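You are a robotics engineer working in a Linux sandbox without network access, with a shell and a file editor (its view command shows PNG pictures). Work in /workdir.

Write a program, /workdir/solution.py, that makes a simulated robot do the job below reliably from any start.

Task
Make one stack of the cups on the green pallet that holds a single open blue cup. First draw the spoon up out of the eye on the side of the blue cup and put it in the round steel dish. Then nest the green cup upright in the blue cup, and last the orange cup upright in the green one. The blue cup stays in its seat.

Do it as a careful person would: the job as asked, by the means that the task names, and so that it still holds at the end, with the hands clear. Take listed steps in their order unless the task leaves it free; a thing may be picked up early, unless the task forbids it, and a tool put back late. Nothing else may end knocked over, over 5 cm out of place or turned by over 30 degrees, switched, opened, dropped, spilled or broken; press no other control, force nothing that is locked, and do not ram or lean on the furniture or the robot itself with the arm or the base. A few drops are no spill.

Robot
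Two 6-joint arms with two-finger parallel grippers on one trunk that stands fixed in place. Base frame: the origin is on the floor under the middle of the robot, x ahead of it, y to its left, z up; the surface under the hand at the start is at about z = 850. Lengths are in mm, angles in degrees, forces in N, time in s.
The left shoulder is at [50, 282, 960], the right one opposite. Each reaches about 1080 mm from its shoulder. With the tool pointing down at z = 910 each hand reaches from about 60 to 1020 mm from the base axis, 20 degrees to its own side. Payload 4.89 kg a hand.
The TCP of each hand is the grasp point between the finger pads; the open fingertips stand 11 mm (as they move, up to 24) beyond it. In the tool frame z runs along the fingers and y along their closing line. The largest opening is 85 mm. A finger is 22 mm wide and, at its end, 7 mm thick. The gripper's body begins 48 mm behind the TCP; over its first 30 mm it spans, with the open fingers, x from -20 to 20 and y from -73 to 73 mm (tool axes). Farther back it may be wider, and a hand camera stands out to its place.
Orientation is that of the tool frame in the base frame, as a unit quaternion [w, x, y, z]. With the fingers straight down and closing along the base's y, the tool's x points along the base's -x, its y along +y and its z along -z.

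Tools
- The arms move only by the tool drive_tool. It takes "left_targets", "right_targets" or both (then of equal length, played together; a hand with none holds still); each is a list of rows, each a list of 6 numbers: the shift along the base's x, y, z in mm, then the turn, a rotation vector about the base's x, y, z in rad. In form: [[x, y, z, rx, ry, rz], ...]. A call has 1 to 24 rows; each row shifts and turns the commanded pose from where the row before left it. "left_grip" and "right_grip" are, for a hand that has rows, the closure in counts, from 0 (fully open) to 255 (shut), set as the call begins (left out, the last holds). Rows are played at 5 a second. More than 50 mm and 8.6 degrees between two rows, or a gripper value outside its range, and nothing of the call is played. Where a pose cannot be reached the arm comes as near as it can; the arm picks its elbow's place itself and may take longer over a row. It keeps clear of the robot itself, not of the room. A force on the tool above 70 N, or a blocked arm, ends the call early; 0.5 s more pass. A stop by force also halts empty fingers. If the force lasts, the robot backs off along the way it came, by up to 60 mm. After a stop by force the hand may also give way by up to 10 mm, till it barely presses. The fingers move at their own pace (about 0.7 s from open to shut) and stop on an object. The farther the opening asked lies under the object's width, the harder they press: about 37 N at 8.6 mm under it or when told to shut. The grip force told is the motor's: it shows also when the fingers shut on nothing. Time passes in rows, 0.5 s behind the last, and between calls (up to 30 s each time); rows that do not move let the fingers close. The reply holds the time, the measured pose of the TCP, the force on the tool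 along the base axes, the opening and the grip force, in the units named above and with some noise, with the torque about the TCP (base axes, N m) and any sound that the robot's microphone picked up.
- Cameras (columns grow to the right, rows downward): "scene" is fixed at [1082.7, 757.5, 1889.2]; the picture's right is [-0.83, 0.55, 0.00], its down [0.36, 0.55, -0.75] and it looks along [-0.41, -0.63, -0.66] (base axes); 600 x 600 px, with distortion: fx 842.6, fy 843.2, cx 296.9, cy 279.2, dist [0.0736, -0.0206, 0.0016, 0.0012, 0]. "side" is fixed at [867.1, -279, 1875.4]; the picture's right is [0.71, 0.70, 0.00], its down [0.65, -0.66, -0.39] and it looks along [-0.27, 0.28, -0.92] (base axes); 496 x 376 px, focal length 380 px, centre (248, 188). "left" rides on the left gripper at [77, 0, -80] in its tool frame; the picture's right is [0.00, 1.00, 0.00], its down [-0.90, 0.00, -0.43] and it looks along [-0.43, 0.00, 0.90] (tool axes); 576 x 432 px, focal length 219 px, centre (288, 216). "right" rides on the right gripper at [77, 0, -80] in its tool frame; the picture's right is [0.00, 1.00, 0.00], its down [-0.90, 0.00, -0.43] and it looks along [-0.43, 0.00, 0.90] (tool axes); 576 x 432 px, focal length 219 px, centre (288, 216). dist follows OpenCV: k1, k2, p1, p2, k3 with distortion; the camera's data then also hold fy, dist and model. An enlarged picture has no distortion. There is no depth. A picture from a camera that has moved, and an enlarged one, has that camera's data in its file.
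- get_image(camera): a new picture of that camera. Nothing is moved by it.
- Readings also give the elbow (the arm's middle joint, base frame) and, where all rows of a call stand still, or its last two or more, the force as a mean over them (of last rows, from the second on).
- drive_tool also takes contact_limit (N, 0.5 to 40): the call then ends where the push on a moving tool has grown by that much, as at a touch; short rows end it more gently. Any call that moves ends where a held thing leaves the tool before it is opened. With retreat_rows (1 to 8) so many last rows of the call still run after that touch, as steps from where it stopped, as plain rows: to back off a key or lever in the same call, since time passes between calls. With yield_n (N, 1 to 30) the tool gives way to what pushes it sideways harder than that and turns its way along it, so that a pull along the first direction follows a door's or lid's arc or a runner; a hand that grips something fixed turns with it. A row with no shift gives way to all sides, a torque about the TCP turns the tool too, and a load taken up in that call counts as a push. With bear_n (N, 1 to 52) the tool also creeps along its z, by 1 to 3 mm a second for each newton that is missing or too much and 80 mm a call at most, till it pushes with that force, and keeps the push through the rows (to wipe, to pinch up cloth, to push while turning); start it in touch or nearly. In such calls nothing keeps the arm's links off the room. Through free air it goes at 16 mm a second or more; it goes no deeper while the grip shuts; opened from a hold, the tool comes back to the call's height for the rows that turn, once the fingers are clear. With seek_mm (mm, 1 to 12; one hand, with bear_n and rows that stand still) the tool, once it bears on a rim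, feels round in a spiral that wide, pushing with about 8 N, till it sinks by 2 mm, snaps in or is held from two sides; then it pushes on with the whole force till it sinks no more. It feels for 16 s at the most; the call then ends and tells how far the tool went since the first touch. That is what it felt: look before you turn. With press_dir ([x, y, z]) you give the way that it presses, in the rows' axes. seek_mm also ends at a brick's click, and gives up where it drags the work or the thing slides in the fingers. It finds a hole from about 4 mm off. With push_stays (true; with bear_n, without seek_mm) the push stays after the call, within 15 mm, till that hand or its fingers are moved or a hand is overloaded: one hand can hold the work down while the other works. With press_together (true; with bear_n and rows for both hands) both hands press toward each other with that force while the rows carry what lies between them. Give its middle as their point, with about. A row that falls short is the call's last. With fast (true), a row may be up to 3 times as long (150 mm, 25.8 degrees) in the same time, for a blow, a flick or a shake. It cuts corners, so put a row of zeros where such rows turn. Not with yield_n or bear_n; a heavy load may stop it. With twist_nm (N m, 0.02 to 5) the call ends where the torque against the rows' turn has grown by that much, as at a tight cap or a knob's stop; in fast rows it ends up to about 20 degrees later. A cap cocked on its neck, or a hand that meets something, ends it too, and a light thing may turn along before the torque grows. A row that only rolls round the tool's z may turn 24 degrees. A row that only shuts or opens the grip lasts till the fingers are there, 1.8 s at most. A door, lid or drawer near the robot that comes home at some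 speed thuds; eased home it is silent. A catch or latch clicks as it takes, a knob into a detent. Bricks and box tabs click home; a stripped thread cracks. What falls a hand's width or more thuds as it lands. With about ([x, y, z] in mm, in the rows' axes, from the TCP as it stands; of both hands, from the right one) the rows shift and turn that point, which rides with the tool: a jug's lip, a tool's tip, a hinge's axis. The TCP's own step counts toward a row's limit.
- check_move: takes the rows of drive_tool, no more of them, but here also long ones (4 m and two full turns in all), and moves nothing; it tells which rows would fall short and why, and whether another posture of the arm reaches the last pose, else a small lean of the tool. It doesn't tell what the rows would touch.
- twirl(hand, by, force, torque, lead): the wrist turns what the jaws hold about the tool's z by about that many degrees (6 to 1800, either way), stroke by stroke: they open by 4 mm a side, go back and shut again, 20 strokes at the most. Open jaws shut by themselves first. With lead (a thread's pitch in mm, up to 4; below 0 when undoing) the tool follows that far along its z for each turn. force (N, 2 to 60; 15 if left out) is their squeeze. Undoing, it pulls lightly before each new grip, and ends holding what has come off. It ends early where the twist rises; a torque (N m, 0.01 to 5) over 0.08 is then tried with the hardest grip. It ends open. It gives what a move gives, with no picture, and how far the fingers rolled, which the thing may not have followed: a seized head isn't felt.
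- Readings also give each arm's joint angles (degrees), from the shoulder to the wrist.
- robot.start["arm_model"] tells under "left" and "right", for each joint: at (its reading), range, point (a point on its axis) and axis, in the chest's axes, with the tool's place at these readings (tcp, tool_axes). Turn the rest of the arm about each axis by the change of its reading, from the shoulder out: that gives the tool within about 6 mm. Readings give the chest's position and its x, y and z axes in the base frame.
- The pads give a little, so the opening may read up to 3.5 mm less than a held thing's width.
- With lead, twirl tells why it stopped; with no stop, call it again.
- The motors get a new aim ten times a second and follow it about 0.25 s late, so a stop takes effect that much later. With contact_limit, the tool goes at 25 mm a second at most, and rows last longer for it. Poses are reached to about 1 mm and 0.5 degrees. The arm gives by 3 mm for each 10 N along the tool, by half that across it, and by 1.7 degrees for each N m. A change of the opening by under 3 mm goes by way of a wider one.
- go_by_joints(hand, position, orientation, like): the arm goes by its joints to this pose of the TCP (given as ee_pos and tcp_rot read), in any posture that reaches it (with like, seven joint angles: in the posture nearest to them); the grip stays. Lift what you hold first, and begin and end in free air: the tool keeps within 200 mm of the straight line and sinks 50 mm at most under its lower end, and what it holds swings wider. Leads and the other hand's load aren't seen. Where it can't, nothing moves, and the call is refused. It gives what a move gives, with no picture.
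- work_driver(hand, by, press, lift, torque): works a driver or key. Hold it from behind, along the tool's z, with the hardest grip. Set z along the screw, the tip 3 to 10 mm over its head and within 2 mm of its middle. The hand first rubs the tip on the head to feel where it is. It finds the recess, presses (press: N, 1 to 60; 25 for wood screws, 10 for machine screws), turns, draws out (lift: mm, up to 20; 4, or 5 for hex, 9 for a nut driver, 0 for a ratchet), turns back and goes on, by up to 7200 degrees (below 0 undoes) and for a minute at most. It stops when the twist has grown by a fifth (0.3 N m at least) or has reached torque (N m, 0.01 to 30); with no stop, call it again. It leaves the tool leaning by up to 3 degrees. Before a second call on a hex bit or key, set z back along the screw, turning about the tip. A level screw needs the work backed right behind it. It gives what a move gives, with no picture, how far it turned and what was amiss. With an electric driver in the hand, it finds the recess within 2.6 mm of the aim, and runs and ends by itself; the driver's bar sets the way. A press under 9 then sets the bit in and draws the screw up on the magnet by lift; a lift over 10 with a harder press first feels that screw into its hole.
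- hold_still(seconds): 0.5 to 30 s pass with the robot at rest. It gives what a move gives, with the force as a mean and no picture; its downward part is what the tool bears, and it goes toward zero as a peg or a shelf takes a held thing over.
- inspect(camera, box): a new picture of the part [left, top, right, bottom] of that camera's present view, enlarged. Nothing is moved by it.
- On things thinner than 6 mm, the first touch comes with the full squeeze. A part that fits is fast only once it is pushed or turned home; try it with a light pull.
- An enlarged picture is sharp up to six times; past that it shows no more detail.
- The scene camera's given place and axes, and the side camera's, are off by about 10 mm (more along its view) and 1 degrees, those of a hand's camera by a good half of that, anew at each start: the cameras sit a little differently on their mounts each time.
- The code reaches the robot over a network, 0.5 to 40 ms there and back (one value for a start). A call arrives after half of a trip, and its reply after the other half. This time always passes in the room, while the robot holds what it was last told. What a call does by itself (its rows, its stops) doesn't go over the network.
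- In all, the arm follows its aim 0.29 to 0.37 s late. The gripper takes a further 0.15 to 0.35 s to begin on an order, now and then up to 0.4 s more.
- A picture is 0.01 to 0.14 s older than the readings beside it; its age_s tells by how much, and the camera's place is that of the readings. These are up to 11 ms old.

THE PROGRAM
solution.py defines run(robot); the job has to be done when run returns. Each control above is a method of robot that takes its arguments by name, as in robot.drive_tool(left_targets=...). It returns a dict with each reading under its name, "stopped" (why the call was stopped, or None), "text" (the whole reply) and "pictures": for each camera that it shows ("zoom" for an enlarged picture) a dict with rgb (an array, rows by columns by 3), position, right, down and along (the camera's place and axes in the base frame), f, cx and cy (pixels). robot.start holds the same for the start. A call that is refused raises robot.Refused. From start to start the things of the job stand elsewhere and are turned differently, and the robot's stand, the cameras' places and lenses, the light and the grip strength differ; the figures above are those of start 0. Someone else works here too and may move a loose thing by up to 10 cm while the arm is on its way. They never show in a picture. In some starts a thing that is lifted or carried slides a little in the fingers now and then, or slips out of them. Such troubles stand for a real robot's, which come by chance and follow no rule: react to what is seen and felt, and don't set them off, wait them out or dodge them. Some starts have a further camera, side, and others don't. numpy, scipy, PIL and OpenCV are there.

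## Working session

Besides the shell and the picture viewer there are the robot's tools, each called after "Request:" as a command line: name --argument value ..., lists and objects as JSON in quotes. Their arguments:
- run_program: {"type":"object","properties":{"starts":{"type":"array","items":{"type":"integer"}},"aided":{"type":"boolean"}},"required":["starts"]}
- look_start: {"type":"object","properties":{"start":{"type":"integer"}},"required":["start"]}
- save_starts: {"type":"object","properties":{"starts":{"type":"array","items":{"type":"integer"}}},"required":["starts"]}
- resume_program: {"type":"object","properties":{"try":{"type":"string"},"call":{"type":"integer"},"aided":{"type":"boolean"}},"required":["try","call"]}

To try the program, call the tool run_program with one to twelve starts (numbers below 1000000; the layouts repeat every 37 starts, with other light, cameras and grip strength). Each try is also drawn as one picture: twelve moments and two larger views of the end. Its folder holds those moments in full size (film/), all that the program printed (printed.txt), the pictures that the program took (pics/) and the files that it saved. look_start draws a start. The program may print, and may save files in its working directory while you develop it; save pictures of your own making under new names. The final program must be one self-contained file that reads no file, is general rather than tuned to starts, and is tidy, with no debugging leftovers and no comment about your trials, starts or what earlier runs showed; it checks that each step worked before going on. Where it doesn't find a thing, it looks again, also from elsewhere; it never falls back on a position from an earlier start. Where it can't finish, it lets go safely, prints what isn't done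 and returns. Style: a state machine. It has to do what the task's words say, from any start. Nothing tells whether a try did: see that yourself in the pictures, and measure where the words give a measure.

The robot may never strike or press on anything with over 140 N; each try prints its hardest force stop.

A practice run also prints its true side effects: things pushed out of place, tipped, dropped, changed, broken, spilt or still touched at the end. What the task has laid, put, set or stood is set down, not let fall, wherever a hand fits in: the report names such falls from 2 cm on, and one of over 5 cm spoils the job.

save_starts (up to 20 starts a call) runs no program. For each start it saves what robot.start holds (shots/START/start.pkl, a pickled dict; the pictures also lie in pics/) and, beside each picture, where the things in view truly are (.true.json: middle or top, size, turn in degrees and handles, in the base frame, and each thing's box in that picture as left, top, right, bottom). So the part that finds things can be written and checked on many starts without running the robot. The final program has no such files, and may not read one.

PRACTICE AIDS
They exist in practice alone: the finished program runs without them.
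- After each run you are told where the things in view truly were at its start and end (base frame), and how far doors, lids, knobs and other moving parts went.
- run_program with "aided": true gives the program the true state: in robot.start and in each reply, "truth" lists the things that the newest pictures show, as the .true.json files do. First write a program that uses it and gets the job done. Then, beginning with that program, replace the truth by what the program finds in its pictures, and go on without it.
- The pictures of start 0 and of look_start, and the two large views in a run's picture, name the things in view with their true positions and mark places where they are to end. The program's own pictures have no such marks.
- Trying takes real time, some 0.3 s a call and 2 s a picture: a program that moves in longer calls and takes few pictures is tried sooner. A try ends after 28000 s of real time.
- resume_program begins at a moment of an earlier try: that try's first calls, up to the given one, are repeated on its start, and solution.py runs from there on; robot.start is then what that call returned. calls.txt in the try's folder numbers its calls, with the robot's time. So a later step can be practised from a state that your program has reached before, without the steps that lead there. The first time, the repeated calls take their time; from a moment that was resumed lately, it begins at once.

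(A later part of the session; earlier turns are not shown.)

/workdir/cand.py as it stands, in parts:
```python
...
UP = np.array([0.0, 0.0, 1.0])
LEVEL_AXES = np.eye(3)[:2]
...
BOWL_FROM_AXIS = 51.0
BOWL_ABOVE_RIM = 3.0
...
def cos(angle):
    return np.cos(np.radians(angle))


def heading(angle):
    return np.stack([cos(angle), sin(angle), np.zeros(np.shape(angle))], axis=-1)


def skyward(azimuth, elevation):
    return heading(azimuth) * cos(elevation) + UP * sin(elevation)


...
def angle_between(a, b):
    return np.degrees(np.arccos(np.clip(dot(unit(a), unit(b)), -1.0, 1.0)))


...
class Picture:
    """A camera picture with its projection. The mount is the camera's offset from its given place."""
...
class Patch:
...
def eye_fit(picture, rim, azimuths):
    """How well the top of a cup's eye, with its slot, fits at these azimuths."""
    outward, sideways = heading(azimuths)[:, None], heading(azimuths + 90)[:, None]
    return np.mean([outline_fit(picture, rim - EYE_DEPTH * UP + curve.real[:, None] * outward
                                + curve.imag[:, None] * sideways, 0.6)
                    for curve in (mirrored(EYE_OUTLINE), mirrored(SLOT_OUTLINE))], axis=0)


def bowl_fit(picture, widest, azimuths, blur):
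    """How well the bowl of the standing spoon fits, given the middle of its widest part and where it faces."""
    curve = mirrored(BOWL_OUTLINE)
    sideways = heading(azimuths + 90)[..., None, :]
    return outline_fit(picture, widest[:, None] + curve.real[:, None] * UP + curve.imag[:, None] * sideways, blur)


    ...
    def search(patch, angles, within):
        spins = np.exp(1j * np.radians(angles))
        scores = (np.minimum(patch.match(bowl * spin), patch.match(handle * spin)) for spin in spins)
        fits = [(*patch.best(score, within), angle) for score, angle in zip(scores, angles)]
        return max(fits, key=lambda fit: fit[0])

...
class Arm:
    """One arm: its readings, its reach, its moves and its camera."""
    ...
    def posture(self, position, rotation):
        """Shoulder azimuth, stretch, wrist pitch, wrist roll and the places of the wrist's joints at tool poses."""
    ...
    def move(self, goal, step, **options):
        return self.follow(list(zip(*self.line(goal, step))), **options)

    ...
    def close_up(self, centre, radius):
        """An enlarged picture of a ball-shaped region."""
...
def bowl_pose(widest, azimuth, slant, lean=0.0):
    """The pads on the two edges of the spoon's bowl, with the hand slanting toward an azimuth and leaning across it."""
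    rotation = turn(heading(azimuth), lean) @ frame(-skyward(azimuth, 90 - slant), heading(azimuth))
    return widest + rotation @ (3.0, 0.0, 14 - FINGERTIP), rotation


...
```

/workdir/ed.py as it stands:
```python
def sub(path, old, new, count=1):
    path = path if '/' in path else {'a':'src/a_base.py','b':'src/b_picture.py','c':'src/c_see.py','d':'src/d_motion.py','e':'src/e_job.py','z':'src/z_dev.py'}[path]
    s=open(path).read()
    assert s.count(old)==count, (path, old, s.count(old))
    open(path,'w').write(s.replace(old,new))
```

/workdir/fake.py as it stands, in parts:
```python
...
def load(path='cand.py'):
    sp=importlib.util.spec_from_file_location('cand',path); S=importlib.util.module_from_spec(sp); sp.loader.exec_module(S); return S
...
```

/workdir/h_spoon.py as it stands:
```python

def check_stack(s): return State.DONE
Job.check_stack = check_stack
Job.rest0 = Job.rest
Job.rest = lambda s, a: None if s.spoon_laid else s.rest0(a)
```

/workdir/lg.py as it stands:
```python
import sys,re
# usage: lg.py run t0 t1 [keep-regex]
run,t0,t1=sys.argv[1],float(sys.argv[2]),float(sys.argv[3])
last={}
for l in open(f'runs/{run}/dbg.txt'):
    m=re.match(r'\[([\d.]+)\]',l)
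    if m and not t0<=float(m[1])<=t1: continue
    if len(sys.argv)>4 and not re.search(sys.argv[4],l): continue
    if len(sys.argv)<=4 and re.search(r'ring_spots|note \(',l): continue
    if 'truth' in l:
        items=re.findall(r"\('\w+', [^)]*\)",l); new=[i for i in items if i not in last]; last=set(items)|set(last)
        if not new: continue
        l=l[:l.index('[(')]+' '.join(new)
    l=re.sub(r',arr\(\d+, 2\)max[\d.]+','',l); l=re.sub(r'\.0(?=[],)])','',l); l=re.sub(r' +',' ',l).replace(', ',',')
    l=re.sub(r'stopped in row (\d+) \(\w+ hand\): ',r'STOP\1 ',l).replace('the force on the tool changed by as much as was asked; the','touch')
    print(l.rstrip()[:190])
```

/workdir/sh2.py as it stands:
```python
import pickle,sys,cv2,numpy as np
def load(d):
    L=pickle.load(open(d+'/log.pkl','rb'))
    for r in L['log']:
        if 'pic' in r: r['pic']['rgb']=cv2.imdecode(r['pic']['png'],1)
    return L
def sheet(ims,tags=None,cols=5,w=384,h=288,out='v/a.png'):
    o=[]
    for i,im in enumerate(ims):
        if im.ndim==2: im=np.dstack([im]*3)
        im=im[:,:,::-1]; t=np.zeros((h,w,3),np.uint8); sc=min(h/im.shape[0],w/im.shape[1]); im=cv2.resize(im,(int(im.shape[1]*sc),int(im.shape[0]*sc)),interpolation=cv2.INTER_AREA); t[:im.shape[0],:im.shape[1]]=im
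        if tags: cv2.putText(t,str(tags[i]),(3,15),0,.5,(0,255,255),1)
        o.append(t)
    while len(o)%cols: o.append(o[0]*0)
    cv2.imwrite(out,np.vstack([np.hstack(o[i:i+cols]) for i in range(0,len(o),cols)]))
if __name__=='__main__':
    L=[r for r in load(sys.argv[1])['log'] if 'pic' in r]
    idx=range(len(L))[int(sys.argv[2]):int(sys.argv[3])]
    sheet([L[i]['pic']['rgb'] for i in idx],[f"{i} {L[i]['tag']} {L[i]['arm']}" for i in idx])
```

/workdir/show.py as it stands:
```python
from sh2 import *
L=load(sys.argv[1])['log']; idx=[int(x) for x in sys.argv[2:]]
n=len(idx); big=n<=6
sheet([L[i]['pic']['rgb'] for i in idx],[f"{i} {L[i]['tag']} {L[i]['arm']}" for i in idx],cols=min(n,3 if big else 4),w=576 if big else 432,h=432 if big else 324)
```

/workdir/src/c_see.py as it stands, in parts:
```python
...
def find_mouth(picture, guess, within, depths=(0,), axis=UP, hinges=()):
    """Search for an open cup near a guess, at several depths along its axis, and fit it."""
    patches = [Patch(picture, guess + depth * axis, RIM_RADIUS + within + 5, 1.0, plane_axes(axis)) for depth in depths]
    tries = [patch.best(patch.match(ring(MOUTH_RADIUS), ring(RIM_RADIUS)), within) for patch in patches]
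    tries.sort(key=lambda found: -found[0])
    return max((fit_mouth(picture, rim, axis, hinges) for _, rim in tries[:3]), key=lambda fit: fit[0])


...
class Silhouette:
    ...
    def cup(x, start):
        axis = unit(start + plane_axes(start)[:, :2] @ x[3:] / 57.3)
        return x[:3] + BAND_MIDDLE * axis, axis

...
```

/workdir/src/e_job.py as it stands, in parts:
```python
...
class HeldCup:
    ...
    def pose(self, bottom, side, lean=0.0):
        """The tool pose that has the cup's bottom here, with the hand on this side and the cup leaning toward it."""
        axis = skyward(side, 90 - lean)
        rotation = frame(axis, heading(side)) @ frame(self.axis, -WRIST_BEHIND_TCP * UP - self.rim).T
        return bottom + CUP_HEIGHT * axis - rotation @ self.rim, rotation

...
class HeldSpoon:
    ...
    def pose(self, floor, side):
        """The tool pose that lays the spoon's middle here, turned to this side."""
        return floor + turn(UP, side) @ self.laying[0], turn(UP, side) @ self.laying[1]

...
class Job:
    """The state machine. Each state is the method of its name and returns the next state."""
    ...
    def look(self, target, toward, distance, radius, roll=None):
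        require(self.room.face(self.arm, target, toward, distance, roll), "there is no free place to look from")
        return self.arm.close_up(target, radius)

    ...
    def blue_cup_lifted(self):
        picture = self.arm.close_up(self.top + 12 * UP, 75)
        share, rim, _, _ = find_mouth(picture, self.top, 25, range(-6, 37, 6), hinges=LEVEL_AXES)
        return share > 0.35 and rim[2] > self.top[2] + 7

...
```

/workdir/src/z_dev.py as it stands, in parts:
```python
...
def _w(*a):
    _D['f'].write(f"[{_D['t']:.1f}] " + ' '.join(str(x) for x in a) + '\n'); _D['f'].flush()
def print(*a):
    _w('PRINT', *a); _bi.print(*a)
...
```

```bash
cd /workdir && cat > t30.py <<'E'
import pickle, numpy as np
from cand import *
st=pickle.load(open('shots/0/start.pkl','rb'))
class R: start=st
arms=[Arm(R,'left'),Arm(R,'right')]
print(arms[0].base, arms[1].base)
for name,top in (('36',(947,91)),('23',(903,166)),('32',(887,90)),('24',(900,-20)),('2',(905,-70)),('10',(850,125))):
    az=-100; widest=np.array([*top,976.])+51*heading(az)
    print('==',name)
    for arm in arms:
        for slant in (-20,0,15,35,50,60,70,80,90,105):
            out=[]
            for flip in (0,):
                p,r=bowl_pose(widest,az,slant)
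                if flip: r=r@np.diag([-1,-1,1])
                for rise in (0,90):
                    a,s,pi,ro,j=arm.posture(p+rise*skyward(az,79),r)
                    tw=90-angle_between(r[:,2],heading(a+90))
                    out.append(f'st {s:.0f} pitch {pi:.0f} roll {ro:.0f} tw {tw:.0f} az {a:.0f}')
            if min(float(o.split()[1]) for o in out)<850: print(arm.name,slant,' | '.join(out))
E
python t30.py
```

```text
[ 59.9 419.9 960. ] [  59.9 -420.1  960. ]
== 36
right 35 st 826 pitch 15 roll -64 tw 32 az 12 | st 843 pitch 14 roll -65 tw 32 az 11
right 50 st 795 pitch 21 roll -62 tw 46 az 9 | st 808 pitch 20 roll -63 tw 47 az 8
right 60 st 782 pitch 27 roll -58 tw 56 az 7 | st 789 pitch 26 roll -60 tw 56 az 6
right 70 st 779 pitch 38 roll -49 tw 64 az 6 | st 779 pitch 36 roll -52 tw 65 az 5
right 80 st 798 pitch 57 roll -32 tw 72 az 6 | st 790 pitch 55 roll -34 tw 72 az 4
right 90 st 855 pitch 90 roll -90 tw 75 az 5 | st 844 pitch 90 roll -90 tw 76 az 4
== 23
left -20 st 809 pitch -1 roll -86 tw -20 az -6 | st 842 pitch -1 roll -87 tw -20 az -7
left 0 st 823 pitch -0 roll -92 tw 0 az -12 | st 859 pitch -0 roll -93 tw 0 az -13
left 15 st 834 pitch -2 roll -96 tw 15 az -16 | st 870 pitch -2 roll -97 tw 15 az -17
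left 35 st 849 pitch -7 roll -103 tw 34 az -21 | st 883 pitch -8 roll -104 tw 34 az -22
right 35 st 816 pitch 18 roll -58 tw 31 az 17 | st 831 pitch 17 roll -59 tw 31 az 16
right 50 st 782 pitch 26 roll -55 tw 44 az 14 | st 793 pitch 25 roll -56 tw 45 az 13
right 60 st 769 pitch 34 roll -50 tw 53 az 13 | st 774 pitch 33 roll -51 tw 54 az 12
right 70 st 768 pitch 46 roll -41 tw 61 az 12 | st 767 pitch 44 roll -42 tw 62 az 11
right 80 st 789 pitch 64 roll -24 tw 67 az 11 | st 780 pitch 63 roll -26 tw 68 az 10
right 90 st 835 pitch 90 roll -90 tw 69 az 11 | st 822 pitch 90 roll -90 tw 70 az 10
== 32
left -20 st 814 pitch 0 roll -91 tw -20 az -11 | st 849 pitch 1 roll -92 tw -20 az -12
left 0 st 837 pitch -0 roll -97 tw 0 az -17 | st 873 pitch -0 roll -98 tw 0 az -18
right 15 st 825 pitch 7 roll -62 tw 13 az 17 | st 847 pitch 7 roll -63 tw 13 az 16
right 35 st 771 pitch 15 roll -63 tw 32 az 13 | st 789 pitch 14 roll -64 tw 32 az 12
right 50 st 738 pitch 22 roll -61 tw 46 az 10 | st 752 pitch 21 roll -63 tw 47 az 8
right 60 st 724 pitch 28 roll -57 tw 55 az 8 | st 732 pitch 27 roll -59 tw 56 az 7
right 70 st 721 pitch 38 roll -49 tw 64 az 7 | st 721 pitch 36 roll -51 tw 65 az 6
right 80 st 740 pitch 57 roll -31 tw 71 az 6 | st 732 pitch 55 roll -33 tw 72 az 5
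right 90 st 796 pitch 90 roll -90 tw 74 az 6 | st 785 pitch 90 roll -90 tw 75 az 5
== 24
right 0 st 834 pitch 0 roll -66 tw 0 az 14 | st 858 pitch 0 roll -67 tw 0 az 13
right 15 st 797 pitch 5 roll -69 tw 14 az 10 | st 821 pitch 5 roll -70 tw 14 az 9
right 35 st 750 pitch 10 roll -72 tw 34 az 5 | st 772 pitch 10 roll -73 tw 34 az 4
right 50 st 721 pitch 14 roll -72 tw 49 az 2 | st 739 pitch 12 roll -74 tw 49 az 1
right 60 st 706 pitch 17 roll -71 tw 59 az -0 | st 720 pitch 15 roll -73 tw 59 az -1
right 70 st 698 pitch 23 roll -66 tw 68 az -1 | st 705 pitch 20 roll -69 tw 69 az -3
right 80 st 705 pitch 38 roll -51 tw 77 az -2 | st 701 pitch 33 roll -56 tw 78 az -3
right 90 st 787 pitch 90 roll -90 tw 82 az -2 | st 778 pitch 90 roll -90 tw 84 az -4
== 2
right 0 st 821 pitch 0 roll -69 tw 0 az 11 | st 847 pitch 0 roll -70 tw 0 az 10
right 15 st 787 pitch 4 roll -73 tw 14 az 7 | st 813 pitch 4 roll -74 tw 14 az 6
right 35 st 745 pitch 8 roll -76 tw 34 az 2 | st 769 pitch 7 roll -77 tw 34 az 0
right 50 st 718 pitch 10 roll -77 tw 49 az -2 | st 738 pitch 8 roll -79 tw 50 az -3
right 60 st 703 pitch 11 roll -77 tw 59 az -4 | st 720 pitch 9 roll -80 tw 60 az -5
right 70 st 693 pitch 14 roll -75 tw 69 az -5 | st 705 pitch 10 roll -79 tw 70 az -6
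right 80 st 692 pitch 23 roll -67 tw 79 az -6 | st 694 pitch 17 roll -73 tw 80 az -7
right 90 st 787 pitch 90 roll -90 tw 86 az -6 | st 779 pitch 90 roll -90 tw 87 az -7
== 10
left -20 st 770 pitch -0 roll -89 tw -20 az -9 | st 806 pitch 0 roll -90 tw -20 az -10
left 0 st 791 pitch -0 roll -95 tw 0 az -15 | st 829 pitch -0 roll -96 tw 0 az -16
left 15 st 806 pitch -2 roll -100 tw 15 az -19 | st 845 pitch -3 roll -101 tw 15 az -20
left 35 st 827 pitch -10 roll -107 tw 34 az -24 | st 863 pitch -11 roll -109 tw 34 az -25
left 50 st 842 pitch -20 roll -116 tw 47 az -27 | st 877 pitch -21 roll -117 tw 47 az -28
right 15 st 809 pitch 8 roll -59 tw 13 az 20 | st 830 pitch 7 roll -60 tw 13 az 19
right 35 st 751 pitch 17 roll -60 tw 31 az 16 | st 769 pitch 16 roll -61 tw 31 az 15
right 50 st 717 pitch 25 roll -57 tw 45 az 13 | st 730 pitch 23 roll -59 tw 46 az 11
right 60 st 703 pitch 32 roll -53 tw 54 az 11 | st 710 pitch 30 roll -54 tw 55 az 10
right 70 st 700 pitch 43 roll -44 tw 62 az 10 | st 700 pitch 41 roll -46 tw 63 az 8
right 80 st 721 pitch 61 roll -27 tw 69 az 9 | st 712 pitch 60 roll -29 tw 70 az 8
right 90 st 771 pitch 90 roll -90 tw 71 az 9 | st 758 pitch 90 roll -90 tw 73 az 7
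right 105 st 842 pitch 129 roll -143 tw 66 az 9 | st 828 pitch 131 roll -141 tw 67 az 8
```

```bash
cd /workdir && python lg.py 045_start288 19 165 'STATE|truth|go|plan|PRINT|bowl_fit|eye_fit|find_mouth|fit_mount' | cut -c1-170 | head -60
```

```text
[19.9] go right [462,-368,1273] n 15 err [-1,-0.6,1] post [573,-10,-107] w 84.7 0.2
[19.9] STATE find_spoon
[25.7] go right [821,100,1156] n 18 err [-0.1,-1.5,-1] post [764,34,2] w 84.7 0.0
[25.7] truth 6 ('cof',[894,123,942],-24,90) ('ste',[706,-199,871],-179,0) ('cup',[452,19,898],-6,0) ('cup',[902,162,925],-100,0) ('cup',[720,216,898],-127,0)
[25.7] find_mouth (pic6,[893,165.5,972.7]) -> (0.93,[909.1,175.8,968],[-0,0.01,1])
[31.2] go right [877,176,1075] n 22 err [-0.1,1.5,-0.2] post [768,52,-91] w 84.7 0.0
[31.2] find_mouth (pic7,[909.1,175.8,968]) -> (0.93,[903.4,178.2,966.5],[-0.01,-0,1])
[36.4] go right [859,140,1076] n 21 err [0.9,-0.5,0.6] post [745,47,-1] w 84.7 0.1
[36.4] find_mouth (pic8,[903.4,178.2,966.5]) -> (0.91,[909.6,177.4,970.2],[-0.01,0.01,1])
[41.4] go right [898,146,1077] n 20 err [0.4,1.2,0.5] post [802,49,95] w 84.7 0.1
[41.4] find_mouth (pic9,[909.6,177.4,970.2]) -> (1.00,[912,166.2,971],[0.01,0,1])
[45.6] go right [867,78,1047] n 15 err [0.2,0.2,0.5] post [761,30,124] w 84.7 0.0
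[45.6] find_mouth (pic10,[912,166.2,971]) -> (1.00,[907.9,169.4,964.2],[0.01,-0,1])
[45.6] fit_mount (((pic6),(pic7),(pic8),(pic9),(pic10)),[907.9,169.4,964.2]) -> ([-3.89,-0.91,-9.98,-0.22,0.26,0.64],[903,170,972.6],0.06)
[47.6] go right [858,82,1048] n 3 err [0.4,-0.5,-0.8] post [755,30,125] w 84.7 0.0
[47.6] find_mouth (pic11,[903,170,972.6]) -> (1.00,[902.7,169.7,972.6],[0,0,1])
[47.6] eye_fit (pic11,[902.7,169.7,972.6]) -> arr(240,)max0.24
[47.6] bowl_fit (pic11,arr(240,3)max975.63) -> arr(240,)max0.67
[58.2] go right [845,28,1000] n 44 err [-0.9,-0.4,0.5] post [748,15,-158] w 84.7 0.0
[58.2] bowl_fit (pic12,arr(1330,3)max984.43) -> arr(1330,)max0.09
[60.5] go right [759,124,1084] n 7 err [-1,-1.2,3] post [722,31,-122] w 84.7 0.2
[71.7] go right [837,142,1004] n 39 err [1.1,0.9,-2.4] post [701,59,81] w 84.7 0.0
[76.4] go right [836,-129,1109] n 16 err [-1.5,1.9,1.6] post [736,16,113] w 84.7 0.1
[82.2] go right [785,223,1038] n 12 err [1.6,-1.7,-1.7] post [735,44,116] w 84.7 0.1
[87.3] go right [830,193,1007] n 8 err [1.2,0.4,-1.8] post [778,42,117] w 84.7 0.1
[90.2] go right [730,116,1129] n 7 err [-0.8,1.1,1.1] post [740,25,107] w 84.7 0.1
[94.8] go right [683,-112,1122] n 8 err [-0.4,0.9,-0.3] post [689,2,102] w 84.7 0.0
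[100.6] go right [627,263,1091] n 12 err [0.2,-3,2.3] post [734,27,96] w 84.7 0.0
[106.8] go right [494,116,1122] n 7 err [-1.7,-0.1,-1.7] post [686,1,96] w 84.7 0.1
[111.5] go right [479,-110,1122] n 8 err [1,1.2,0.7] post [561,-0,92] w 84.7 0.1
[117.3] go right [484,282,1106] n 12 err [0.3,0,-1.3] post [733,13,106] w 84.7 0.0
[117.3] PRINT find_spoon: the spoon is not seen
[117.3] STATE recover
[117.3] STATE survey
[124.9] go right [437,-235,1248] n 16 err [0.2,0.7,1] post [533,20,33] w 84.7 0.0
[128.7] go right [462,-368,1273] n 15 err [-0.4,-1.8,0.4] post [574,-10,-107] w 84.7 0.1
[132.6] go right [340,-560,1240] n 16 err [0,0.8,0] post [552,0,-52] w 84.7 0.1
[135.5] go left [437,235,1248] n 11 err [1.1,-1.8,-0.4] post [533,20,-33] w 84.9 0.0
[139.2] go left [462,368,1273] n 15 err [0.3,1.6,0] post [573,-10,107] w 84.9 0.0
[139.2] STATE find_spoon
[144.1] go left [340,560,1240] n 16 err [-1.1,0.1,-0.3] post [553,-0,52] w 84.9 0.0
[151.3] go right [821,195,1078] n 28 err [0.2,-2.4,-0.5] post [739,50,-122] w 84.7 0.1
[151.3] find_mouth (pic30,[902.7,169.7,972.6]) -> (0.98,[902.9,169.9,973],[0,0,1])
[151.3] eye_fit (pic30,[902.9,169.9,972.6]) -> arr(240,)max0.24
[151.3] bowl_fit (pic30,arr(240,3)max975.63) -> arr(240,)max0.34
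[153.6] go right [814,50,1008] n 6 err [-0.9,1.1,0.3] post [728,19,-137] w 84.7 0.1
[153.6] bowl_fit (pic31,arr(1330,3)max984.43) -> arr(1330,)max0.58
[153.6] STATE draw_spoon
[156.3] go right [663,-159,1080] n 9 err [-0.1,2,-0.1] post [636,5,-120] w 84.7 0.0
[160.3] go right [870,89,1014] n 16 err [2.3,-2.4,-0.3] post [728,40,-64] w 43.9 0.0
[160.3] plan 104 of 10 open 44 28
[163.2] go right [891,112,981] n 11 err [-1.9,1.3,0.1] post [750,40,-63] w 43.9 0.1
[164.3] go right [891,112,981] n 2 err [0.5,-0.8,0.7] post [751,40,-63] w 43.9 0.1
```

```bash
cd /workdir && python show.py runs/045_start288 11 12 30 31 33 34
```

```text
(no output)
```

View /workdir/v/a.png

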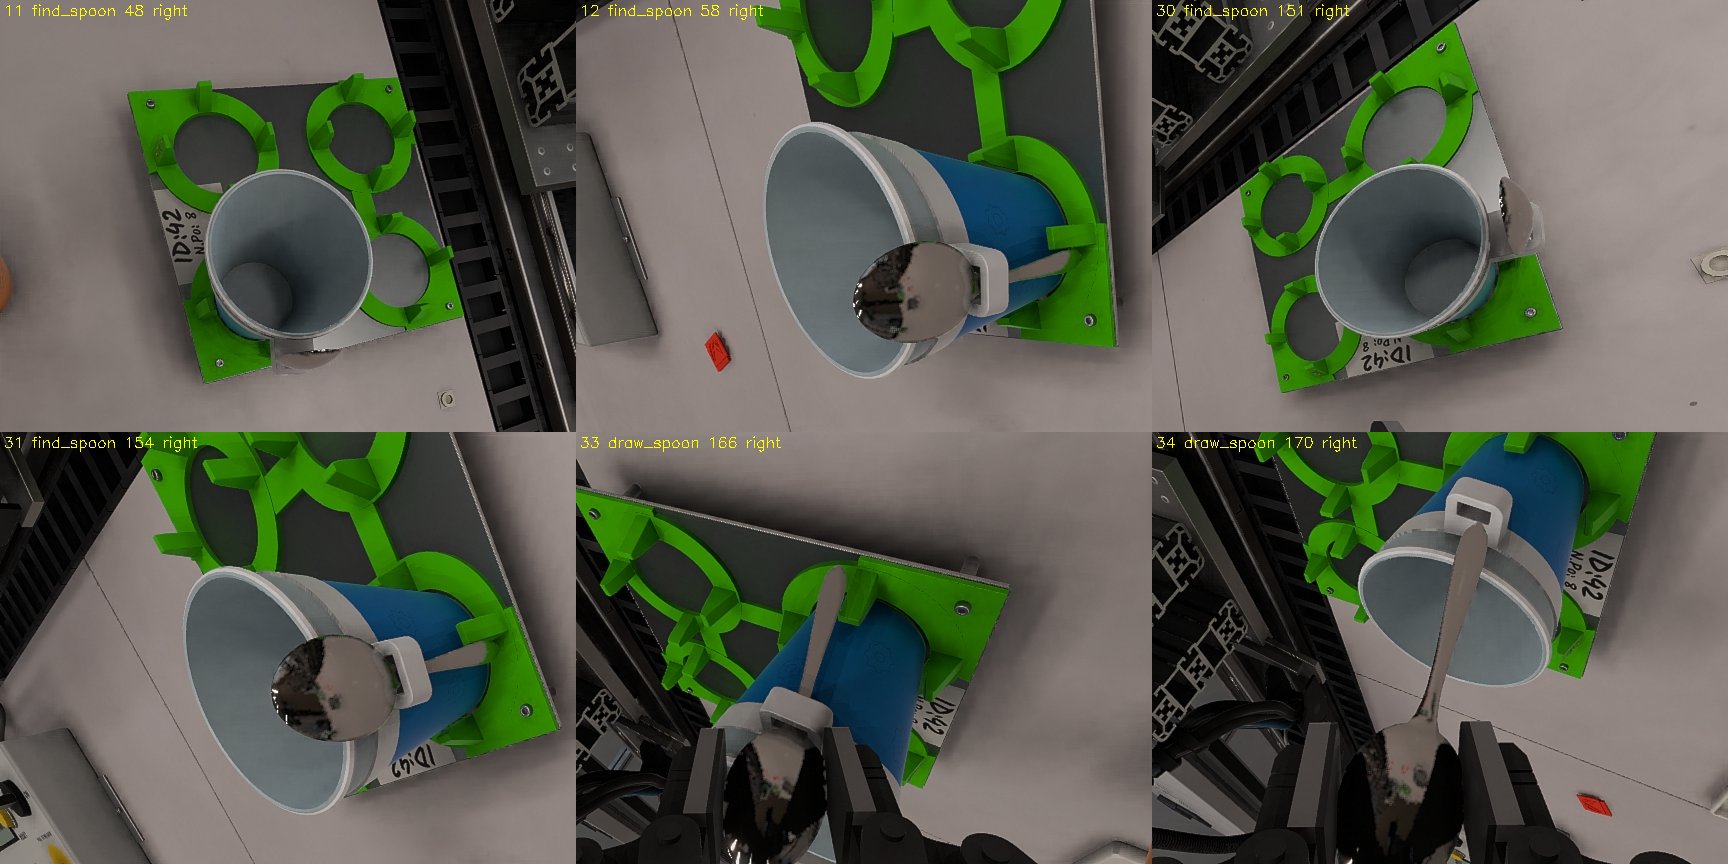

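```bash
cd /workdir && cat t18.py; cat > t31.py <<'E'
from sh2 import *
from cand import *
import cand, glob, re, sys
def pic(L,i):
    p=Picture(L[i]['pic'],L[i].get('mount',np.zeros(6))); return p
L=load('runs/045_start288')['log']
top=np.array([902.7,169.7,972.6])
az=np.arange(0,360,1.5)
places=top+BOWL_FROM_AXIS*heading(az)+BOWL_ABOVE_RIM*UP
for i in (11,12,30,31):
    p=pic(L,i); e=eye_fit(p,top,az); b=bowl_fit(p,places,az,0.8)
    print(i,'eye',az[e.argmax()],e.max().round(2),'bowl',az[b.argmax()],b.max().round(2),'sum',az[(e+b).argmax()],(e+b).max().round(2), 'cam',np.round(p.position-top))
E
python t31.py
```

```text
from sh2 import *
import cand as S, glob, re
from cand import UP
def cases(run):
    D=load(run); L=D['log']
    txt=open(run+'/dbg.txt').read().split('\n')
    snaps=[s for s in D['snaps']]
    k=-1; seen=set(); held=None
    for l in txt:
        if 'STATE' in l:
            k+=1; st=snaps[k]['state']; held=snaps[k]['held']
        m=re.search(r'find_mouth \(pic(\d+)',l)
        if m and st=='nest_cup' and int(m[1]) not in seen:
            i=int(m[1]); seen.add(i)
            p=S.Picture(L[i]['pic'],L[i]['mount'])
            R=p.given_axes@S.CAMERA_AXES.T
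            pos=p.given_position-R@S.CAMERA_PLACE
            h=held[1]
            yield i,p,pos+R@h['rim'],R@h['axis'],R
if __name__=='__main__':
  for run in sys.argv[1:]:
    for i,p,rim,axis,R in cases(run):
        c=R[:,1]
        fits=[S.find_mouth(p,rim,16,(-15,-10,-5,0,5),S.turn(c,t)@axis,c) for t in (0,10,-10)]
        out=[]
        for share,r,a,_ in fits:
            best=max((S.outline_fit(p,S.circle(r-d*a,a,rad,90)[None],0.6)[0],d,rad) for d in (86,88,90,92,94) for rad in np.arange(22,28,0.5))
            out.append(f"{share:.2f} tilt {np.degrees(np.cross(axis,a)@c):5.1f} floor {best[0]:.2f} d{best[1]} r{best[2]}")
        print(run[5:],i,' | '.join(out),flush=True)
11 eye 258.0 0.24 bowl 273.0 0.67 sum 273.0 0.63 cam [-73. -56. 188.]
12 eye 261.0 0.42 bowl 259.5 0.6 sum 261.0 0.95 cam [  13. -193.  111.]
30 eye 162.0 0.27 bowl 259.5 0.3 sum 259.5 0.43 cam [-67. -64. 189.]
31 eye 261.0 0.4 bowl 261.0 0.47 sum 261.0 0.87 cam [ -26. -190.  111.]
```

```bash
cd /workdir && cat > t31.py <<'E'
from sh2 import *
from cand import *
import cand, glob, re, sys
from multiprocessing import Pool
az=np.arange(0,360,1.5)
def one(run):
    try:
        txt=open(run+'/dbg.txt').read()
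        m=re.search(r'eye_fit \(pic(\d+),\[([^\]]*)\]\)[^\n]*\n[^\n]*bowl_fit \(pic\1.*?bowl_fit \(pic(\d+),arr\(1330',txt,re.S)
        if not m: return None
        L=load(run)['log']; top=np.array([float(x) for x in m[2].split(',')])
        places=top+BOWL_FROM_AXIS*heading(az)+BOWL_ABOVE_RIM*UP
        out=[]
        for i in (int(m[1]),int(m[3])):
            p=Picture(L[i]['pic'],L[i].get('mount',np.zeros(6))); e=eye_fit(p,top,az); b=bowl_fit(p,places,az,0.8)
            out+=[az[e.argmax()],e.max(),az[(e+b).argmax()],(e+b).max()]
        return run,out
    except Exception as ex: return None
if __name__=='__main__':
    runs=sorted(glob.glob('runs/0[34]*_start*'))
    R=[r for r in Pool(4).map(one,runs) if r]
    A=np.array([r[1] for r in R]); print(len(A))
    for j,n in enumerate('top_eye sc top_sum sc obl_eye sc obl_sum sc'.split()): print(n,np.round(np.percentile(A[:,j],[0,2,10,50,90,98,100]),2))
    for r,o in R:
        if abs(o[2]-260)>4 or abs(o[6]-260)>4 or abs(o[4]-260)>4: print(r,np.round(o,2))
E
python t31.py
```

```text
72
top_eye [255.  258.  259.5 259.5 259.5 261.  261. ]
sc [0.18 0.22 0.24 0.29 0.37 0.39 0.41]
top_sum [259.5  259.5  259.5  259.5  261.   262.74 273.  ]
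sc [0.53 0.59 0.73 1.   1.17 1.19 1.2 ]
obl_eye [258.  259.5 259.5 259.5 261.  261.  261. ]
sc [0.32 0.32 0.36 0.45 0.51 0.61 0.63]
obl_sum [258.  259.5 259.5 259.5 261.  261.  261. ]
sc [0.67 0.69 0.78 0.91 1.02 1.09 1.13]
runs/045_start288 [2.58e+02 2.40e-01 2.73e+02 6.30e-01 2.61e+02 4.20e-01 2.61e+02 9.50e-01]
```

```bash
cd /workdir && diff src_v3/e_job.py src/e_job.py; diff src_v3/c_see.py src/c_see.py; cat ed.py build.sh; python lg.py 045_start23 64 82 | cut -c1-170
```

```text
377d376
<         along = skyward(azimuth, 90 - HANDLE_SLOPE)
381,382c380
<             laying = bowl_pose(34 * heading(0) + 18 * UP, 180 + lean, -28)
<             held = HeldSpoon(grasp, [widest - reach * along for reach in (25, 50, 80)], laying)
---
>             held, along = self.standing_spoon(grasp, lean, 0)
385,386c383,384
<             plans.append(self.plan(arm, poses, 44, ["blue"], cost, held))
<         _, arm, (_, grasp, drawn, _), _, held = self.begin(plans, "no arm can take hold of the spoon")
---
>             plans.append(self.plan(arm, poses, 44, ["blue"], cost, lean))
>         _, arm, (_, grasp, _, _), _, lean = self.begin(plans, "no arm can take hold of the spoon")
388c386,389
<         if not arm.move(drawn, 7) and arm.gripping:
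---
>         score, swing = handle_swing(arm.close_up(widest - 50 * UP, 60), widest, azimuth)
>         held, along = self.standing_spoon(grasp, lean, swing if score > 0.4 else lean / 2)
>         drawn = arm.move((grasp[0] + 90 * along, grasp[1]), 7)
>         if arm.gripping and (not drawn or self.blue_cup_lifted()):
394a396,407
> 
>     def standing_spoon(self, grasp, lean, swing):
>         """The spoon as a leaning hand holds it when its handle has swung by an angle, and the way to draw it."""
>         widest, azimuth = self.spoon
>         along = turn(heading(azimuth), swing) @ skyward(azimuth, 90 - HANDLE_SLOPE)
>         laying = bowl_pose(34 * heading(0) + 18 * UP, 180 + lean - swing, -28)
>         return HeldSpoon(grasp, [widest - reach * along for reach in (25, 50, 80)], laying), along
> 
>     def blue_cup_lifted(self):
>         picture = self.arm.close_up(self.top + 12 * UP, 75)
>         share, rim, _, _ = find_mouth(picture, self.top, 25, range(-6, 37, 6), hinges=LEVEL_AXES)
>         return share > 0.35 and rim[2] > self.top[2] + 7
247a248,255
> def handle_swing(picture, widest, azimuth):
>     """How well the standing spoon's handle is seen, and by what angle it has swung sideways about the bowl."""
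>     curve, swings = mirrored(NECK_AND_HANDLE[3:]), np.arange(-30, 30.5, 0.5)
>     outline = curve.real[:, None] * skyward(azimuth, 90 - HANDLE_SLOPE) + curve.imag[:, None] * heading(azimuth + 90)
>     scores = outline_fit(picture, widest + outline @ turn(heading(azimuth), -swings), 0.7)
>     return scores.max(), swings[scores.argmax()]
> 
> 
def sub(path, old, new, count=1):
    path = path if '/' in path else {'a':'src/a_base.py','b':'src/b_picture.py','c':'src/c_see.py','d':'src/d_motion.py','e':'src/e_job.py','z':'src/z_dev.py'}[path]
    s=open(path).read()
    assert s.count(old)==count, (path, old, s.count(old))
    open(path,'w').write(s.replace(old,new))
#!/bin/bash
# usage: build.sh [final | harness-file]
cd /workdir
cat src/a_base.py src/b_picture.py src/c_see.py src/d_motion.py src/e_job.py > solution.py
if [ "$1" != final ]; then cat src/z_dev.py $1 >> solution.py; fi
python -c "import solution"
[64.5] go left [867,95,1019] n 37 err [-2.3,0.9,0.8] post [724,23,-100] w 44.5 0.0
[64.5] plan 153 of 11 open 44 28
[67.3] go left [889,110,983] n 11 err [1.5,-0.6,-0.1] post [730,24,-99] w 44.5 0.0
[68.3] go left [889,110,983] n 2 err [-0.7,1,0.3] post [728,24,-99] w 44.5 0.0
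[70.4] go left [889,111,983] n 1 err [0,-0.2,-0.4] post [728,24,-99] w 29.9 21.7
[70.4] truth 14 ('cof',[900,116,944],152,95) ('ste',[600,-125,871],142,0) ('cup',[465,46,898],-90,0) ('cup',[902,160,925],-95,0) ('cup',[542,423,898],-3,0)
[70.4] handle_swing (pic14,[894,116.3,976.2]) -> (0.63,13.00)
[73.9] go left [867,98,1069] n 14 err [-0.2,0.4,0] post [743,23,-101] w 29.9 21.5
[73.9] truth 15 ('cof',[878,103,1031],152,95) ('cup',[901,157,925],-97,0)
[73.9] find_mouth (pic15,[902.7,166.6,972.8]) -> (0.89,[901.8,165,972.6],[0,0,1])
[73.9] STATE lay_spoon
[78.5] go left [617,-93,982] n 16 err [-0.6,-0.5,1.9] post [640,5,-100] w 22.7 0.1 STOP19 the held thing left the tool; the commanded pose is now the
[78.5] PRINT lay_spoon: the load has slipped out of the fingers
[78.5] STATE recover
[80.1] go left [616,-94,984] n 1 err [0,0,0] post [640,5,-100] w 41.6 0.1
```

```bash
cd /workdir && cp -r src src_v4_swing && cp src_v3/c_see.py src/c_see.py && cp src_v3/e_job.py src/e_job.py && python - <<'E'
from ed import sub
sub('z',"'handle_swing find_pinched_cup","'eye_azimuth find_pinched_cup")
sub('z'," bowl_fit eye_fit "," bowl_fit ")
sub('a','"twist": (-52, -32, 32, 52, 5)','"twist": (-62, -32, 32, 62, 5)')
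sub('c','''def find_lying_spoon(''','''def bowl_place(rim, azimuth):
    """Where the widest part of the bowl is when the spoon stands in an eye on this side of a cup."""
    return rim + BOWL_FROM_AXIS * heading(azimuth) + BOWL_ABOVE_RIM * UP


def eye_azimuth(picture, rim):
    """The side of a cup on which its eye is seen, with the spoon that may stand in it."""
    azimuths = np.arange(0, 360, 1.5)
    scores = eye_fit(picture, rim, azimuths) + bowl_fit(picture, bowl_place(rim, azimuths), azimuths, 0.8)
    return azimuths[scores.argmax()]


def find_lying_spoon(''')
sub('e','''        azimuths = np.arange(0, 360, 1.5)
        places = self.top + BOWL_FROM_AXIS * heading(azimuths) + BOWL_ABOVE_RIM * UP
        best = np.argmax(eye_fit(picture, self.top, azimuths) + bowl_fit(picture, places, azimuths, 0.8))
        azimuth = azimuths[best]
        picture = self.look(places[best], skyward(azimuth, 35), 170, 50)
        shifts = np.mgrid[-7:7:0.4, -6:9:0.4].reshape(2, -1).T
        places = places[best] + shifts @ np.array([heading(azimuth + 90), UP])
''','''        azimuth = eye_azimuth(picture, self.top)
        for _ in range(3):
            picture = self.look(bowl_place(self.top, azimuth), skyward(azimuth, 35), 170, 50)
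            expected, azimuth = azimuth, eye_azimuth(picture, self.top)
            if cos(azimuth - expected) > cos(20):
                break
        shifts = np.mgrid[-7:7:0.4, -6:9:0.4].reshape(2, -1).T
        places = bowl_place(self.top, azimuth) + shifts @ np.array([heading(azimuth + 90), UP])
''')
sub('e','(35, 25, 45, 15), (0, 10, -10, 20, -20, 28, -28))','(35, 25, 45, 15, 52, 60), (0, 9, -9, 18, -18))')
sub('e','2.5 * abs(slant - 35) + 2.5 * abs(lean) +','2.5 * abs(slant - 35) + lean ** 2 +')
sub('e','''        if not arm.move(drawn, 7) and arm.gripping:
''','''        if (not arm.move(drawn, 7) or self.blue_cup_lifted()) and arm.gripping:
''')
sub('e','''    def dish_cost(self''','''    def blue_cup_lifted(self):
        picture = self.arm.close_up(self.top + 12 * UP, 75)
        share, rim, _, _ = find_mouth(picture, self.top, 25, range(-6, 37, 6), hinges=LEVEL_AXES)
        return share > 0.35 and rim[2] > self.top[2] + 7

    def dish_cost(self''')
E
sed -n '/def draw_spoon/,/def dish_cost/p' src/e_job.py; cat >> h_spoon.py <<'E'
_cob = Job.close_on_bowl
def _cob2(s, arrived):
    _w('   SLANT', round(angle_between(s.arm.pose[1][:, 2], -UP)), 'twist', round(90 - angle_between(s.arm.pose[1][:, 2], heading(s.arm.posture(*s.arm.pose)[0] + 90))), s.arm.reply[s.arm.name + '_joint angles'])
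    _cob(s, arrived); s.arm.close_up(s.arm.pose[0], 60)
Job.close_on_bowl = _cob2
E
./build.sh h_spoon.py
```

```text
    def draw_spoon(self):
        """Take the standing spoon by the edges of its bowl and draw it out along its handle."""
        widest, azimuth = self.spoon
        self.measure_dish(self.look(self.places["dish"], UP, 280, 190))
        along = skyward(azimuth, 90 - HANDLE_SLOPE)
        plans = []
        for arm, slant, lean in product(self.arms, (35, 25, 45, 15, 52, 60), (0, 9, -9, 18, -18)):
            grasp = bowl_pose(widest, azimuth, slant, lean)
            laying = bowl_pose(34 * heading(0) + 18 * UP, 180 + lean, -28)
            held = HeldSpoon(grasp, [widest - reach * along for reach in (25, 50, 80)], laying)
            poses = [backed_off(grasp, 45), grasp] + [(grasp[0] + rise * along, grasp[1]) for rise in (90, 130)]
            cost = 2.5 * abs(slant - 35) + lean ** 2 + self.dish_cost(arm, held)
            plans.append(self.plan(arm, poses, 44, ["blue"], cost, held))
        _, arm, (_, grasp, drawn, _), _, held = self.begin(plans, "no arm can take hold of the spoon")
        self.close_on_bowl(self.feel_toward(grasp, 5) < 4)
        if (not arm.move(drawn, 7) or self.blue_cup_lifted()) and arm.gripping:
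            self.feel_toward(grasp, 3)
            self.let_go(held.release, 45)
            raise Trouble("the spoon did not come up out of the eye", State.FIND_SPOON)
        self.held = held
        self.check_load()
        return State.LAY_SPOON

    def blue_cup_lifted(self):
        picture = self.arm.close_up(self.top + 12 * UP, 75)
        share, rim, _, _ = find_mouth(picture, self.top, 25, range(-6, 37, 6), hinges=LEVEL_AXES)
        return share > 0.35 and rim[2] > self.top[2] + 7

    def dish_cost(self, arm, held):
```

Request:
run_program --starts '[282,288,36,32,23,29,121,98,76,73]' --aided true

```text
start 282: the program ran to its end; ended at 122 s after 79 calls; force stops 0; side effects: none; picture: runs/046_start282/film.png
truly, at the start (base frame, mm): coffee spoon middle [894.0, 119.0, 942.0], turned -24.0 degrees; steel parts dish middle [600.0, -125.0, 871.0], turned 142.0 degrees; cup middle [465.0, 46.0, 898.0], turned -90.0 degrees; cup middle [902.0, 158.0, 925.0], turned -100.0 degrees; cup middle [542.0, 423.0, 898.0], turned -3.0 degrees; puzzle tray middle [670.0, 420.0, 856.0], turned -88.0 degrees
truly, at the end (base frame, mm): coffee spoon middle [597.0, -129.0, 867.0], turned 91.0 degrees; steel parts dish middle [600.0, -125.0, 871.0], turned 142.0 degrees; cup middle [465.0, 46.0, 898.0], turned -90.0 degrees; cup middle [902.0, 161.0, 925.0], turned -101.0 degrees; cup middle [542.0, 423.0, 898.0], turned -3.0 degrees; L-shaped puzzle piece middle [849.0, -288.0, 853.0], turned -172.0 degrees; puzzle tile middle [885.0, -333.0, 853.0], turned -84.0 degrees
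truly, parts that move: rail carriage slides from 0 (shut) to 300 (open) mm: 0 at the start, 0 to 0 on the way, 0 at the end
Not done: the green cup is not nested; the orange cup is not nested.

start 288: the program ran to its end; ended at 92 s after 62 calls; force stops 0; side effects: none; picture: runs/046_start288/film.png
truly, at the start (base frame, mm): coffee spoon middle [894.0, 123.0, 942.0], turned -24.0 degrees; steel parts dish middle [706.0, -199.0, 871.0], turned -179.0 degrees; cup middle [452.0, 19.0, 898.0], turned -6.0 degrees; cup middle [902.0, 162.0, 925.0], turned -100.0 degrees; cup middle [720.0, 216.0, 898.0], turned -127.0 degrees; puzzle tray middle [670.0, 420.0, 856.0], turned -88.0 degrees
truly, at the end (base frame, mm): coffee spoon middle [703.0, -198.0, 867.0], turned 90.0 degrees; steel parts dish middle [706.0, -199.0, 871.0], turned -179.0 degrees; cup middle [452.0, 19.0, 898.0], turned -6.0 degrees; cup middle [903.0, 164.0, 925.0], turned -101.0 degrees; cup middle [720.0, 216.0, 898.0], turned -127.0 degrees; L-shaped puzzle piece middle [849.0, -284.0, 853.0], turned -172.0 degrees; puzzle tile middle [885.0, -329.0, 853.0], turned -84.0 degrees; stepped puzzle piece middle [861.0, -382.0, 853.0], turned -174.0 degrees; puzzle bar middle [1029.0, -338.0, 853.0], turned -178.0 degrees
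Not done: the green cup is not nested; the orange cup is not nested.

start 36: the program ran to its end; ended at 90 s after 63 calls; force stops 0; side effects: none; picture: runs/046_start36/film.png
truly, at the start (base frame, mm): coffee spoon middle [937.0, 43.0, 942.0], turned -24.0 degrees; steel parts dish middle [521.0, -189.0, 871.0], turned -152.0 degrees; cup middle [687.0, 38.0, 898.0], turned 88.0 degrees; cup middle [945.0, 82.0, 925.0], turned -100.0 degrees; cup middle [699.0, 221.0, 898.0], turned -93.0 degrees; puzzle tray middle [670.0, 420.0, 856.0], turned -88.0 degrees
truly, at the end (base frame, mm): coffee spoon middle [520.0, -187.0, 867.0], turned 91.0 degrees; steel parts dish middle [521.0, -189.0, 871.0], turned -152.0 degrees; cup middle [687.0, 38.0, 898.0], turned 88.0 degrees; cup middle [946.0, 84.0, 925.0], turned -103.0 degrees; cup middle [699.0, 221.0, 898.0], turned -93.0 degrees
Not done: the green cup is not nested; the orange cup is not nested.

start 32: the program ran to its end; ended at 92 s after 62 calls; force stops 0; side effects: none; picture: runs/046_start32/film.png
truly, at the start (base frame, mm): coffee spoon middle [879.0, 43.0, 942.0], turned -24.0 degrees; steel parts dish middle [802.0, -112.0, 871.0], turned -160.0 degrees; cup middle [660.0, 62.0, 898.0], turned -174.0 degrees; cup middle [887.0, 82.0, 925.0], turned -100.0 degrees; cup middle [533.0, 243.0, 898.0], turned 129.0 degrees
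truly, at the end (base frame, mm): coffee spoon middle [798.0, -113.0, 867.0], turned 122.0 degrees; steel parts dish middle [802.0, -112.0, 871.0], turned -160.0 degrees; cup middle [660.0, 62.0, 898.0], turned -174.0 degrees; cup middle [887.0, 82.0, 925.0], turned -101.0 degrees; cup middle [533.0, 243.0, 898.0], turned 129.0 degrees; cup pallet middle [945.0, 144.0, 875.0], turned -90.0 degrees; L-shaped puzzle piece middle [834.0, -364.0, 853.0], turned -172.0 degrees; puzzle bar middle [979.0, -338.0, 853.0], turned -178.0 degrees; puzzle tile middle [870.0, -409.0, 853.0], turned -84.0 degrees
truly, parts that move: lid stopper turns from 0 (shut) to 80 (open) degrees: 0 at the start, 0 to 0 on the way, 0 at the end
Not done: the green cup is not nested; the orange cup is not nested.

start 23: the program ran to its end; ended at 118 s after 79 calls; force stops 0; side effects: none; picture: runs/046_start23/film.png
truly, at the start (base frame, mm): coffee spoon middle [894.0, 119.0, 942.0], turned -24.0 degrees; steel parts dish middle [600.0, -125.0, 871.0], turned 142.0 degrees; cup middle [465.0, 46.0, 898.0], turned -90.0 degrees; cup middle [902.0, 158.0, 925.0], turned -100.0 degrees; cup middle [542.0, 423.0, 898.0], turned -3.0 degrees; puzzle tray middle [670.0, 420.0, 856.0], turned -88.0 degrees
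truly, at the end (base frame, mm): coffee spoon middle [599.0, -126.0, 867.0], turned 91.0 degrees; steel parts dish middle [600.0, -125.0, 871.0], turned 142.0 degrees; cup middle [465.0, 46.0, 898.0], turned -90.0 degrees; cup middle [902.0, 159.0, 925.0], turned -102.0 degrees; cup middle [542.0, 423.0, 898.0], turned -3.0 degrees; L-shaped puzzle piece middle [849.0, -288.0, 853.0], turned -172.0 degrees; puzzle tile middle [885.0, -333.0, 853.0], turned -84.0 degrees
truly, parts that move: rail carriage slides from 0 (shut) to 300 (open) mm: 0 at the start, 0 to 0 on the way, 0 at the end
Not done: the green cup is not nested; the orange cup is not nested.

start 29: the program ran to its end; ended at 87 s after 61 calls; force stops 0; side effects: none; picture: runs/046_start29/film.png
truly, at the start (base frame, mm): coffee spoon middle [894.0, 123.0, 942.0], turned -24.0 degrees; steel parts dish middle [706.0, -199.0, 871.0], turned -179.0 degrees; cup middle [452.0, 19.0, 898.0], turned -6.0 degrees; cup middle [902.0, 162.0, 925.0], turned -100.0 degrees; cup middle [720.0, 216.0, 898.0], turned -127.0 degrees; puzzle tray middle [670.0, 420.0, 856.0], turned -88.0 degrees
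truly, at the end (base frame, mm): coffee spoon middle [701.0, -199.0, 867.0], turned 88.0 degrees; steel parts dish middle [706.0, -199.0, 871.0], turned -179.0 degrees; cup middle [452.0, 19.0, 898.0], turned -6.0 degrees; cup middle [902.0, 162.0, 925.0], turned -102.0 degrees; cup middle [720.0, 216.0, 898.0], turned -127.0 degrees; L-shaped puzzle piece middle [849.0, -284.0, 853.0], turned -172.0 degrees; puzzle tile middle [885.0, -329.0, 853.0], turned -84.0 degrees; stepped puzzle piece middle [861.0, -382.0, 853.0], turned -174.0 degrees; puzzle bar middle [1029.0, -338.0, 853.0], turned -178.0 degrees
Not done: the green cup is not nested; the orange cup is not nested.

start 121: the program ran to its end; ended at 122 s after 81 calls; force stops 0; side effects: none; picture: runs/046_start121/film.png
truly, at the start (base frame, mm): coffee spoon middle [844.0, 75.0, 942.0], turned -24.0 degrees; steel parts dish middle [804.0, -41.0, 873.0], turned 7.0 degrees; cup middle [375.0, 105.0, 898.0], turned 81.0 degrees; cup middle [852.0, 114.0, 925.0], turned -100.0 degrees; cup middle [543.0, 190.0, 898.0], turned 47.0 degrees
truly, at the end (base frame, mm): coffee spoon middle [801.0, -43.0, 869.0], turned 133.0 degrees; steel parts dish middle [804.0, -41.0, 873.0], turned 7.0 degrees; cup middle [375.0, 105.0, 898.0], turned 81.0 degrees; cup middle [852.0, 114.0, 925.0], turned -100.0 degrees; cup middle [543.0, 190.0, 898.0], turned 47.0 degrees; cup pallet middle [910.0, 176.0, 875.0], turned -90.0 degrees; L-shaped puzzle piece middle [799.0, -332.0, 853.0], turned -172.0 degrees; lid stopper middle [528.0, 685.0, 872.0], turned to 0.0 degrees (shut 0.0, open 80.0); cup lid middle [519.0, 704.0, 860.0], turned 110.0 degrees; puzzle tray middle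 [620.0, 370.0, 856.0], turned -88.0 degrees
truly, parts that move: lid stopper turns from 0 (shut) to 80 (open) degrees: 0 at the start, 0 to 0 on the way, 0 at the end; rail carriage slides from 0 (shut) to 300 (open) mm: 0 at the start, 0 to 0 on the way, 0 at the end
Not done: the green cup is not nested; the orange cup is not nested.

start 98: the program ran to its end; ended at 84 s after 61 calls; force stops 0; side effects: none; picture: runs/046_start98/film.png
truly, at the start (base frame, mm): coffee spoon middle [894.0, -72.0, 942.0], turned -24.0 degrees; steel parts dish middle [856.0, -311.0, 871.0], turned 104.0 degrees; cup middle [636.0, -132.0, 898.0], turned -51.0 degrees; cup middle [902.0, -33.0, 925.0], turned -100.0 degrees; cup middle [824.0, 210.0, 898.0], turned -162.0 degrees
truly, at the end (base frame, mm): coffee spoon middle [854.0, -310.0, 867.0], turned 100.0 degrees; steel parts dish middle [856.0, -311.0, 871.0], turned 104.0 degrees; cup middle [636.0, -132.0, 898.0], turned -51.0 degrees; cup middle [902.0, -32.0, 925.0], turned -102.0 degrees; cup middle [824.0, 210.0, 898.0], turned -162.0 degrees; L-shaped puzzle piece middle [849.0, -479.0, 853.0], turned -172.0 degrees; puzzle bar middle [1029.0, -388.0, 853.0], turned -178.0 degrees; puzzle tile middle [885.0, -524.0, 853.0], turned -84.0 degrees; cup pallet middle [960.0, 29.0, 875.0], turned -90.0 degrees; puzzle bar middle [1038.0, -497.0, 853.0], turned -176.0 degrees; stepped puzzle piece middle [861.0, -577.0, 853.0], turned -174.0 degrees
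Not done: the green cup is not nested; the orange cup is not nested.

start 76: the program ran to its end; ended at 87 s after 61 calls; force stops 0; side effects: none; picture: runs/046_start76/film.png
truly, at the start (base frame, mm): coffee spoon middle [894.0, -115.0, 942.0], turned -24.0 degrees; steel parts dish middle [603.0, -447.0, 871.0], turned 171.0 degrees; cup middle [483.0, -157.0, 898.0], turned 172.0 degrees; cup middle [902.0, -76.0, 925.0], turned -100.0 degrees; cup middle [444.0, -6.0, 898.0], turned -116.0 degrees; cup pallet middle [700.0, -655.0, 875.0], turned -90.0 degrees
truly, at the end (base frame, mm): coffee spoon middle [602.0, -448.0, 867.0], turned 75.0 degrees; steel parts dish middle [603.0, -447.0, 871.0], turned 171.0 degrees; cup middle [483.0, -157.0, 898.0], turned 172.0 degrees; cup middle [900.0, -74.0, 925.0], turned -100.0 degrees; cup middle [444.0, -6.0, 898.0], turned -116.0 degrees; L-shaped puzzle piece middle [849.0, -522.0, 853.0], turned -172.0 degrees; cup pallet middle [700.0, -655.0, 875.0], turned -90.0 degrees; puzzle tile middle [885.0, -567.0, 853.0], turned -84.0 degrees; stepped puzzle piece middle [861.0, -620.0, 853.0], turned -174.0 degrees
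Not done: the green cup is not nested; the orange cup is not nested.

start 73: the program ran to its end; ended at 92 s after 62 calls; force stops 0; side effects: none; picture: runs/046_start73/film.png
truly, at the start (base frame, mm): coffee spoon middle [937.0, 43.0, 942.0], turned -24.0 degrees; steel parts dish middle [521.0, -189.0, 871.0], turned -152.0 degrees; cup middle [687.0, 38.0, 898.0], turned 88.0 degrees; cup middle [945.0, 82.0, 925.0], turned -100.0 degrees; cup middle [699.0, 220.0, 898.0], turned -93.0 degrees
truly, at the end (base frame, mm): coffee spoon middle [516.0, -188.0, 867.0], turned 93.0 degrees; steel parts dish middle [521.0, -189.0, 871.0], turned -152.0 degrees; cup middle [687.0, 38.0, 898.0], turned 88.0 degrees; cup middle [946.0, 83.0, 925.0], turned -101.0 degrees; cup middle [699.0, 220.0, 898.0], turned -93.0 degrees
Not done: the green cup is not nested; the orange cup is not nested.
```

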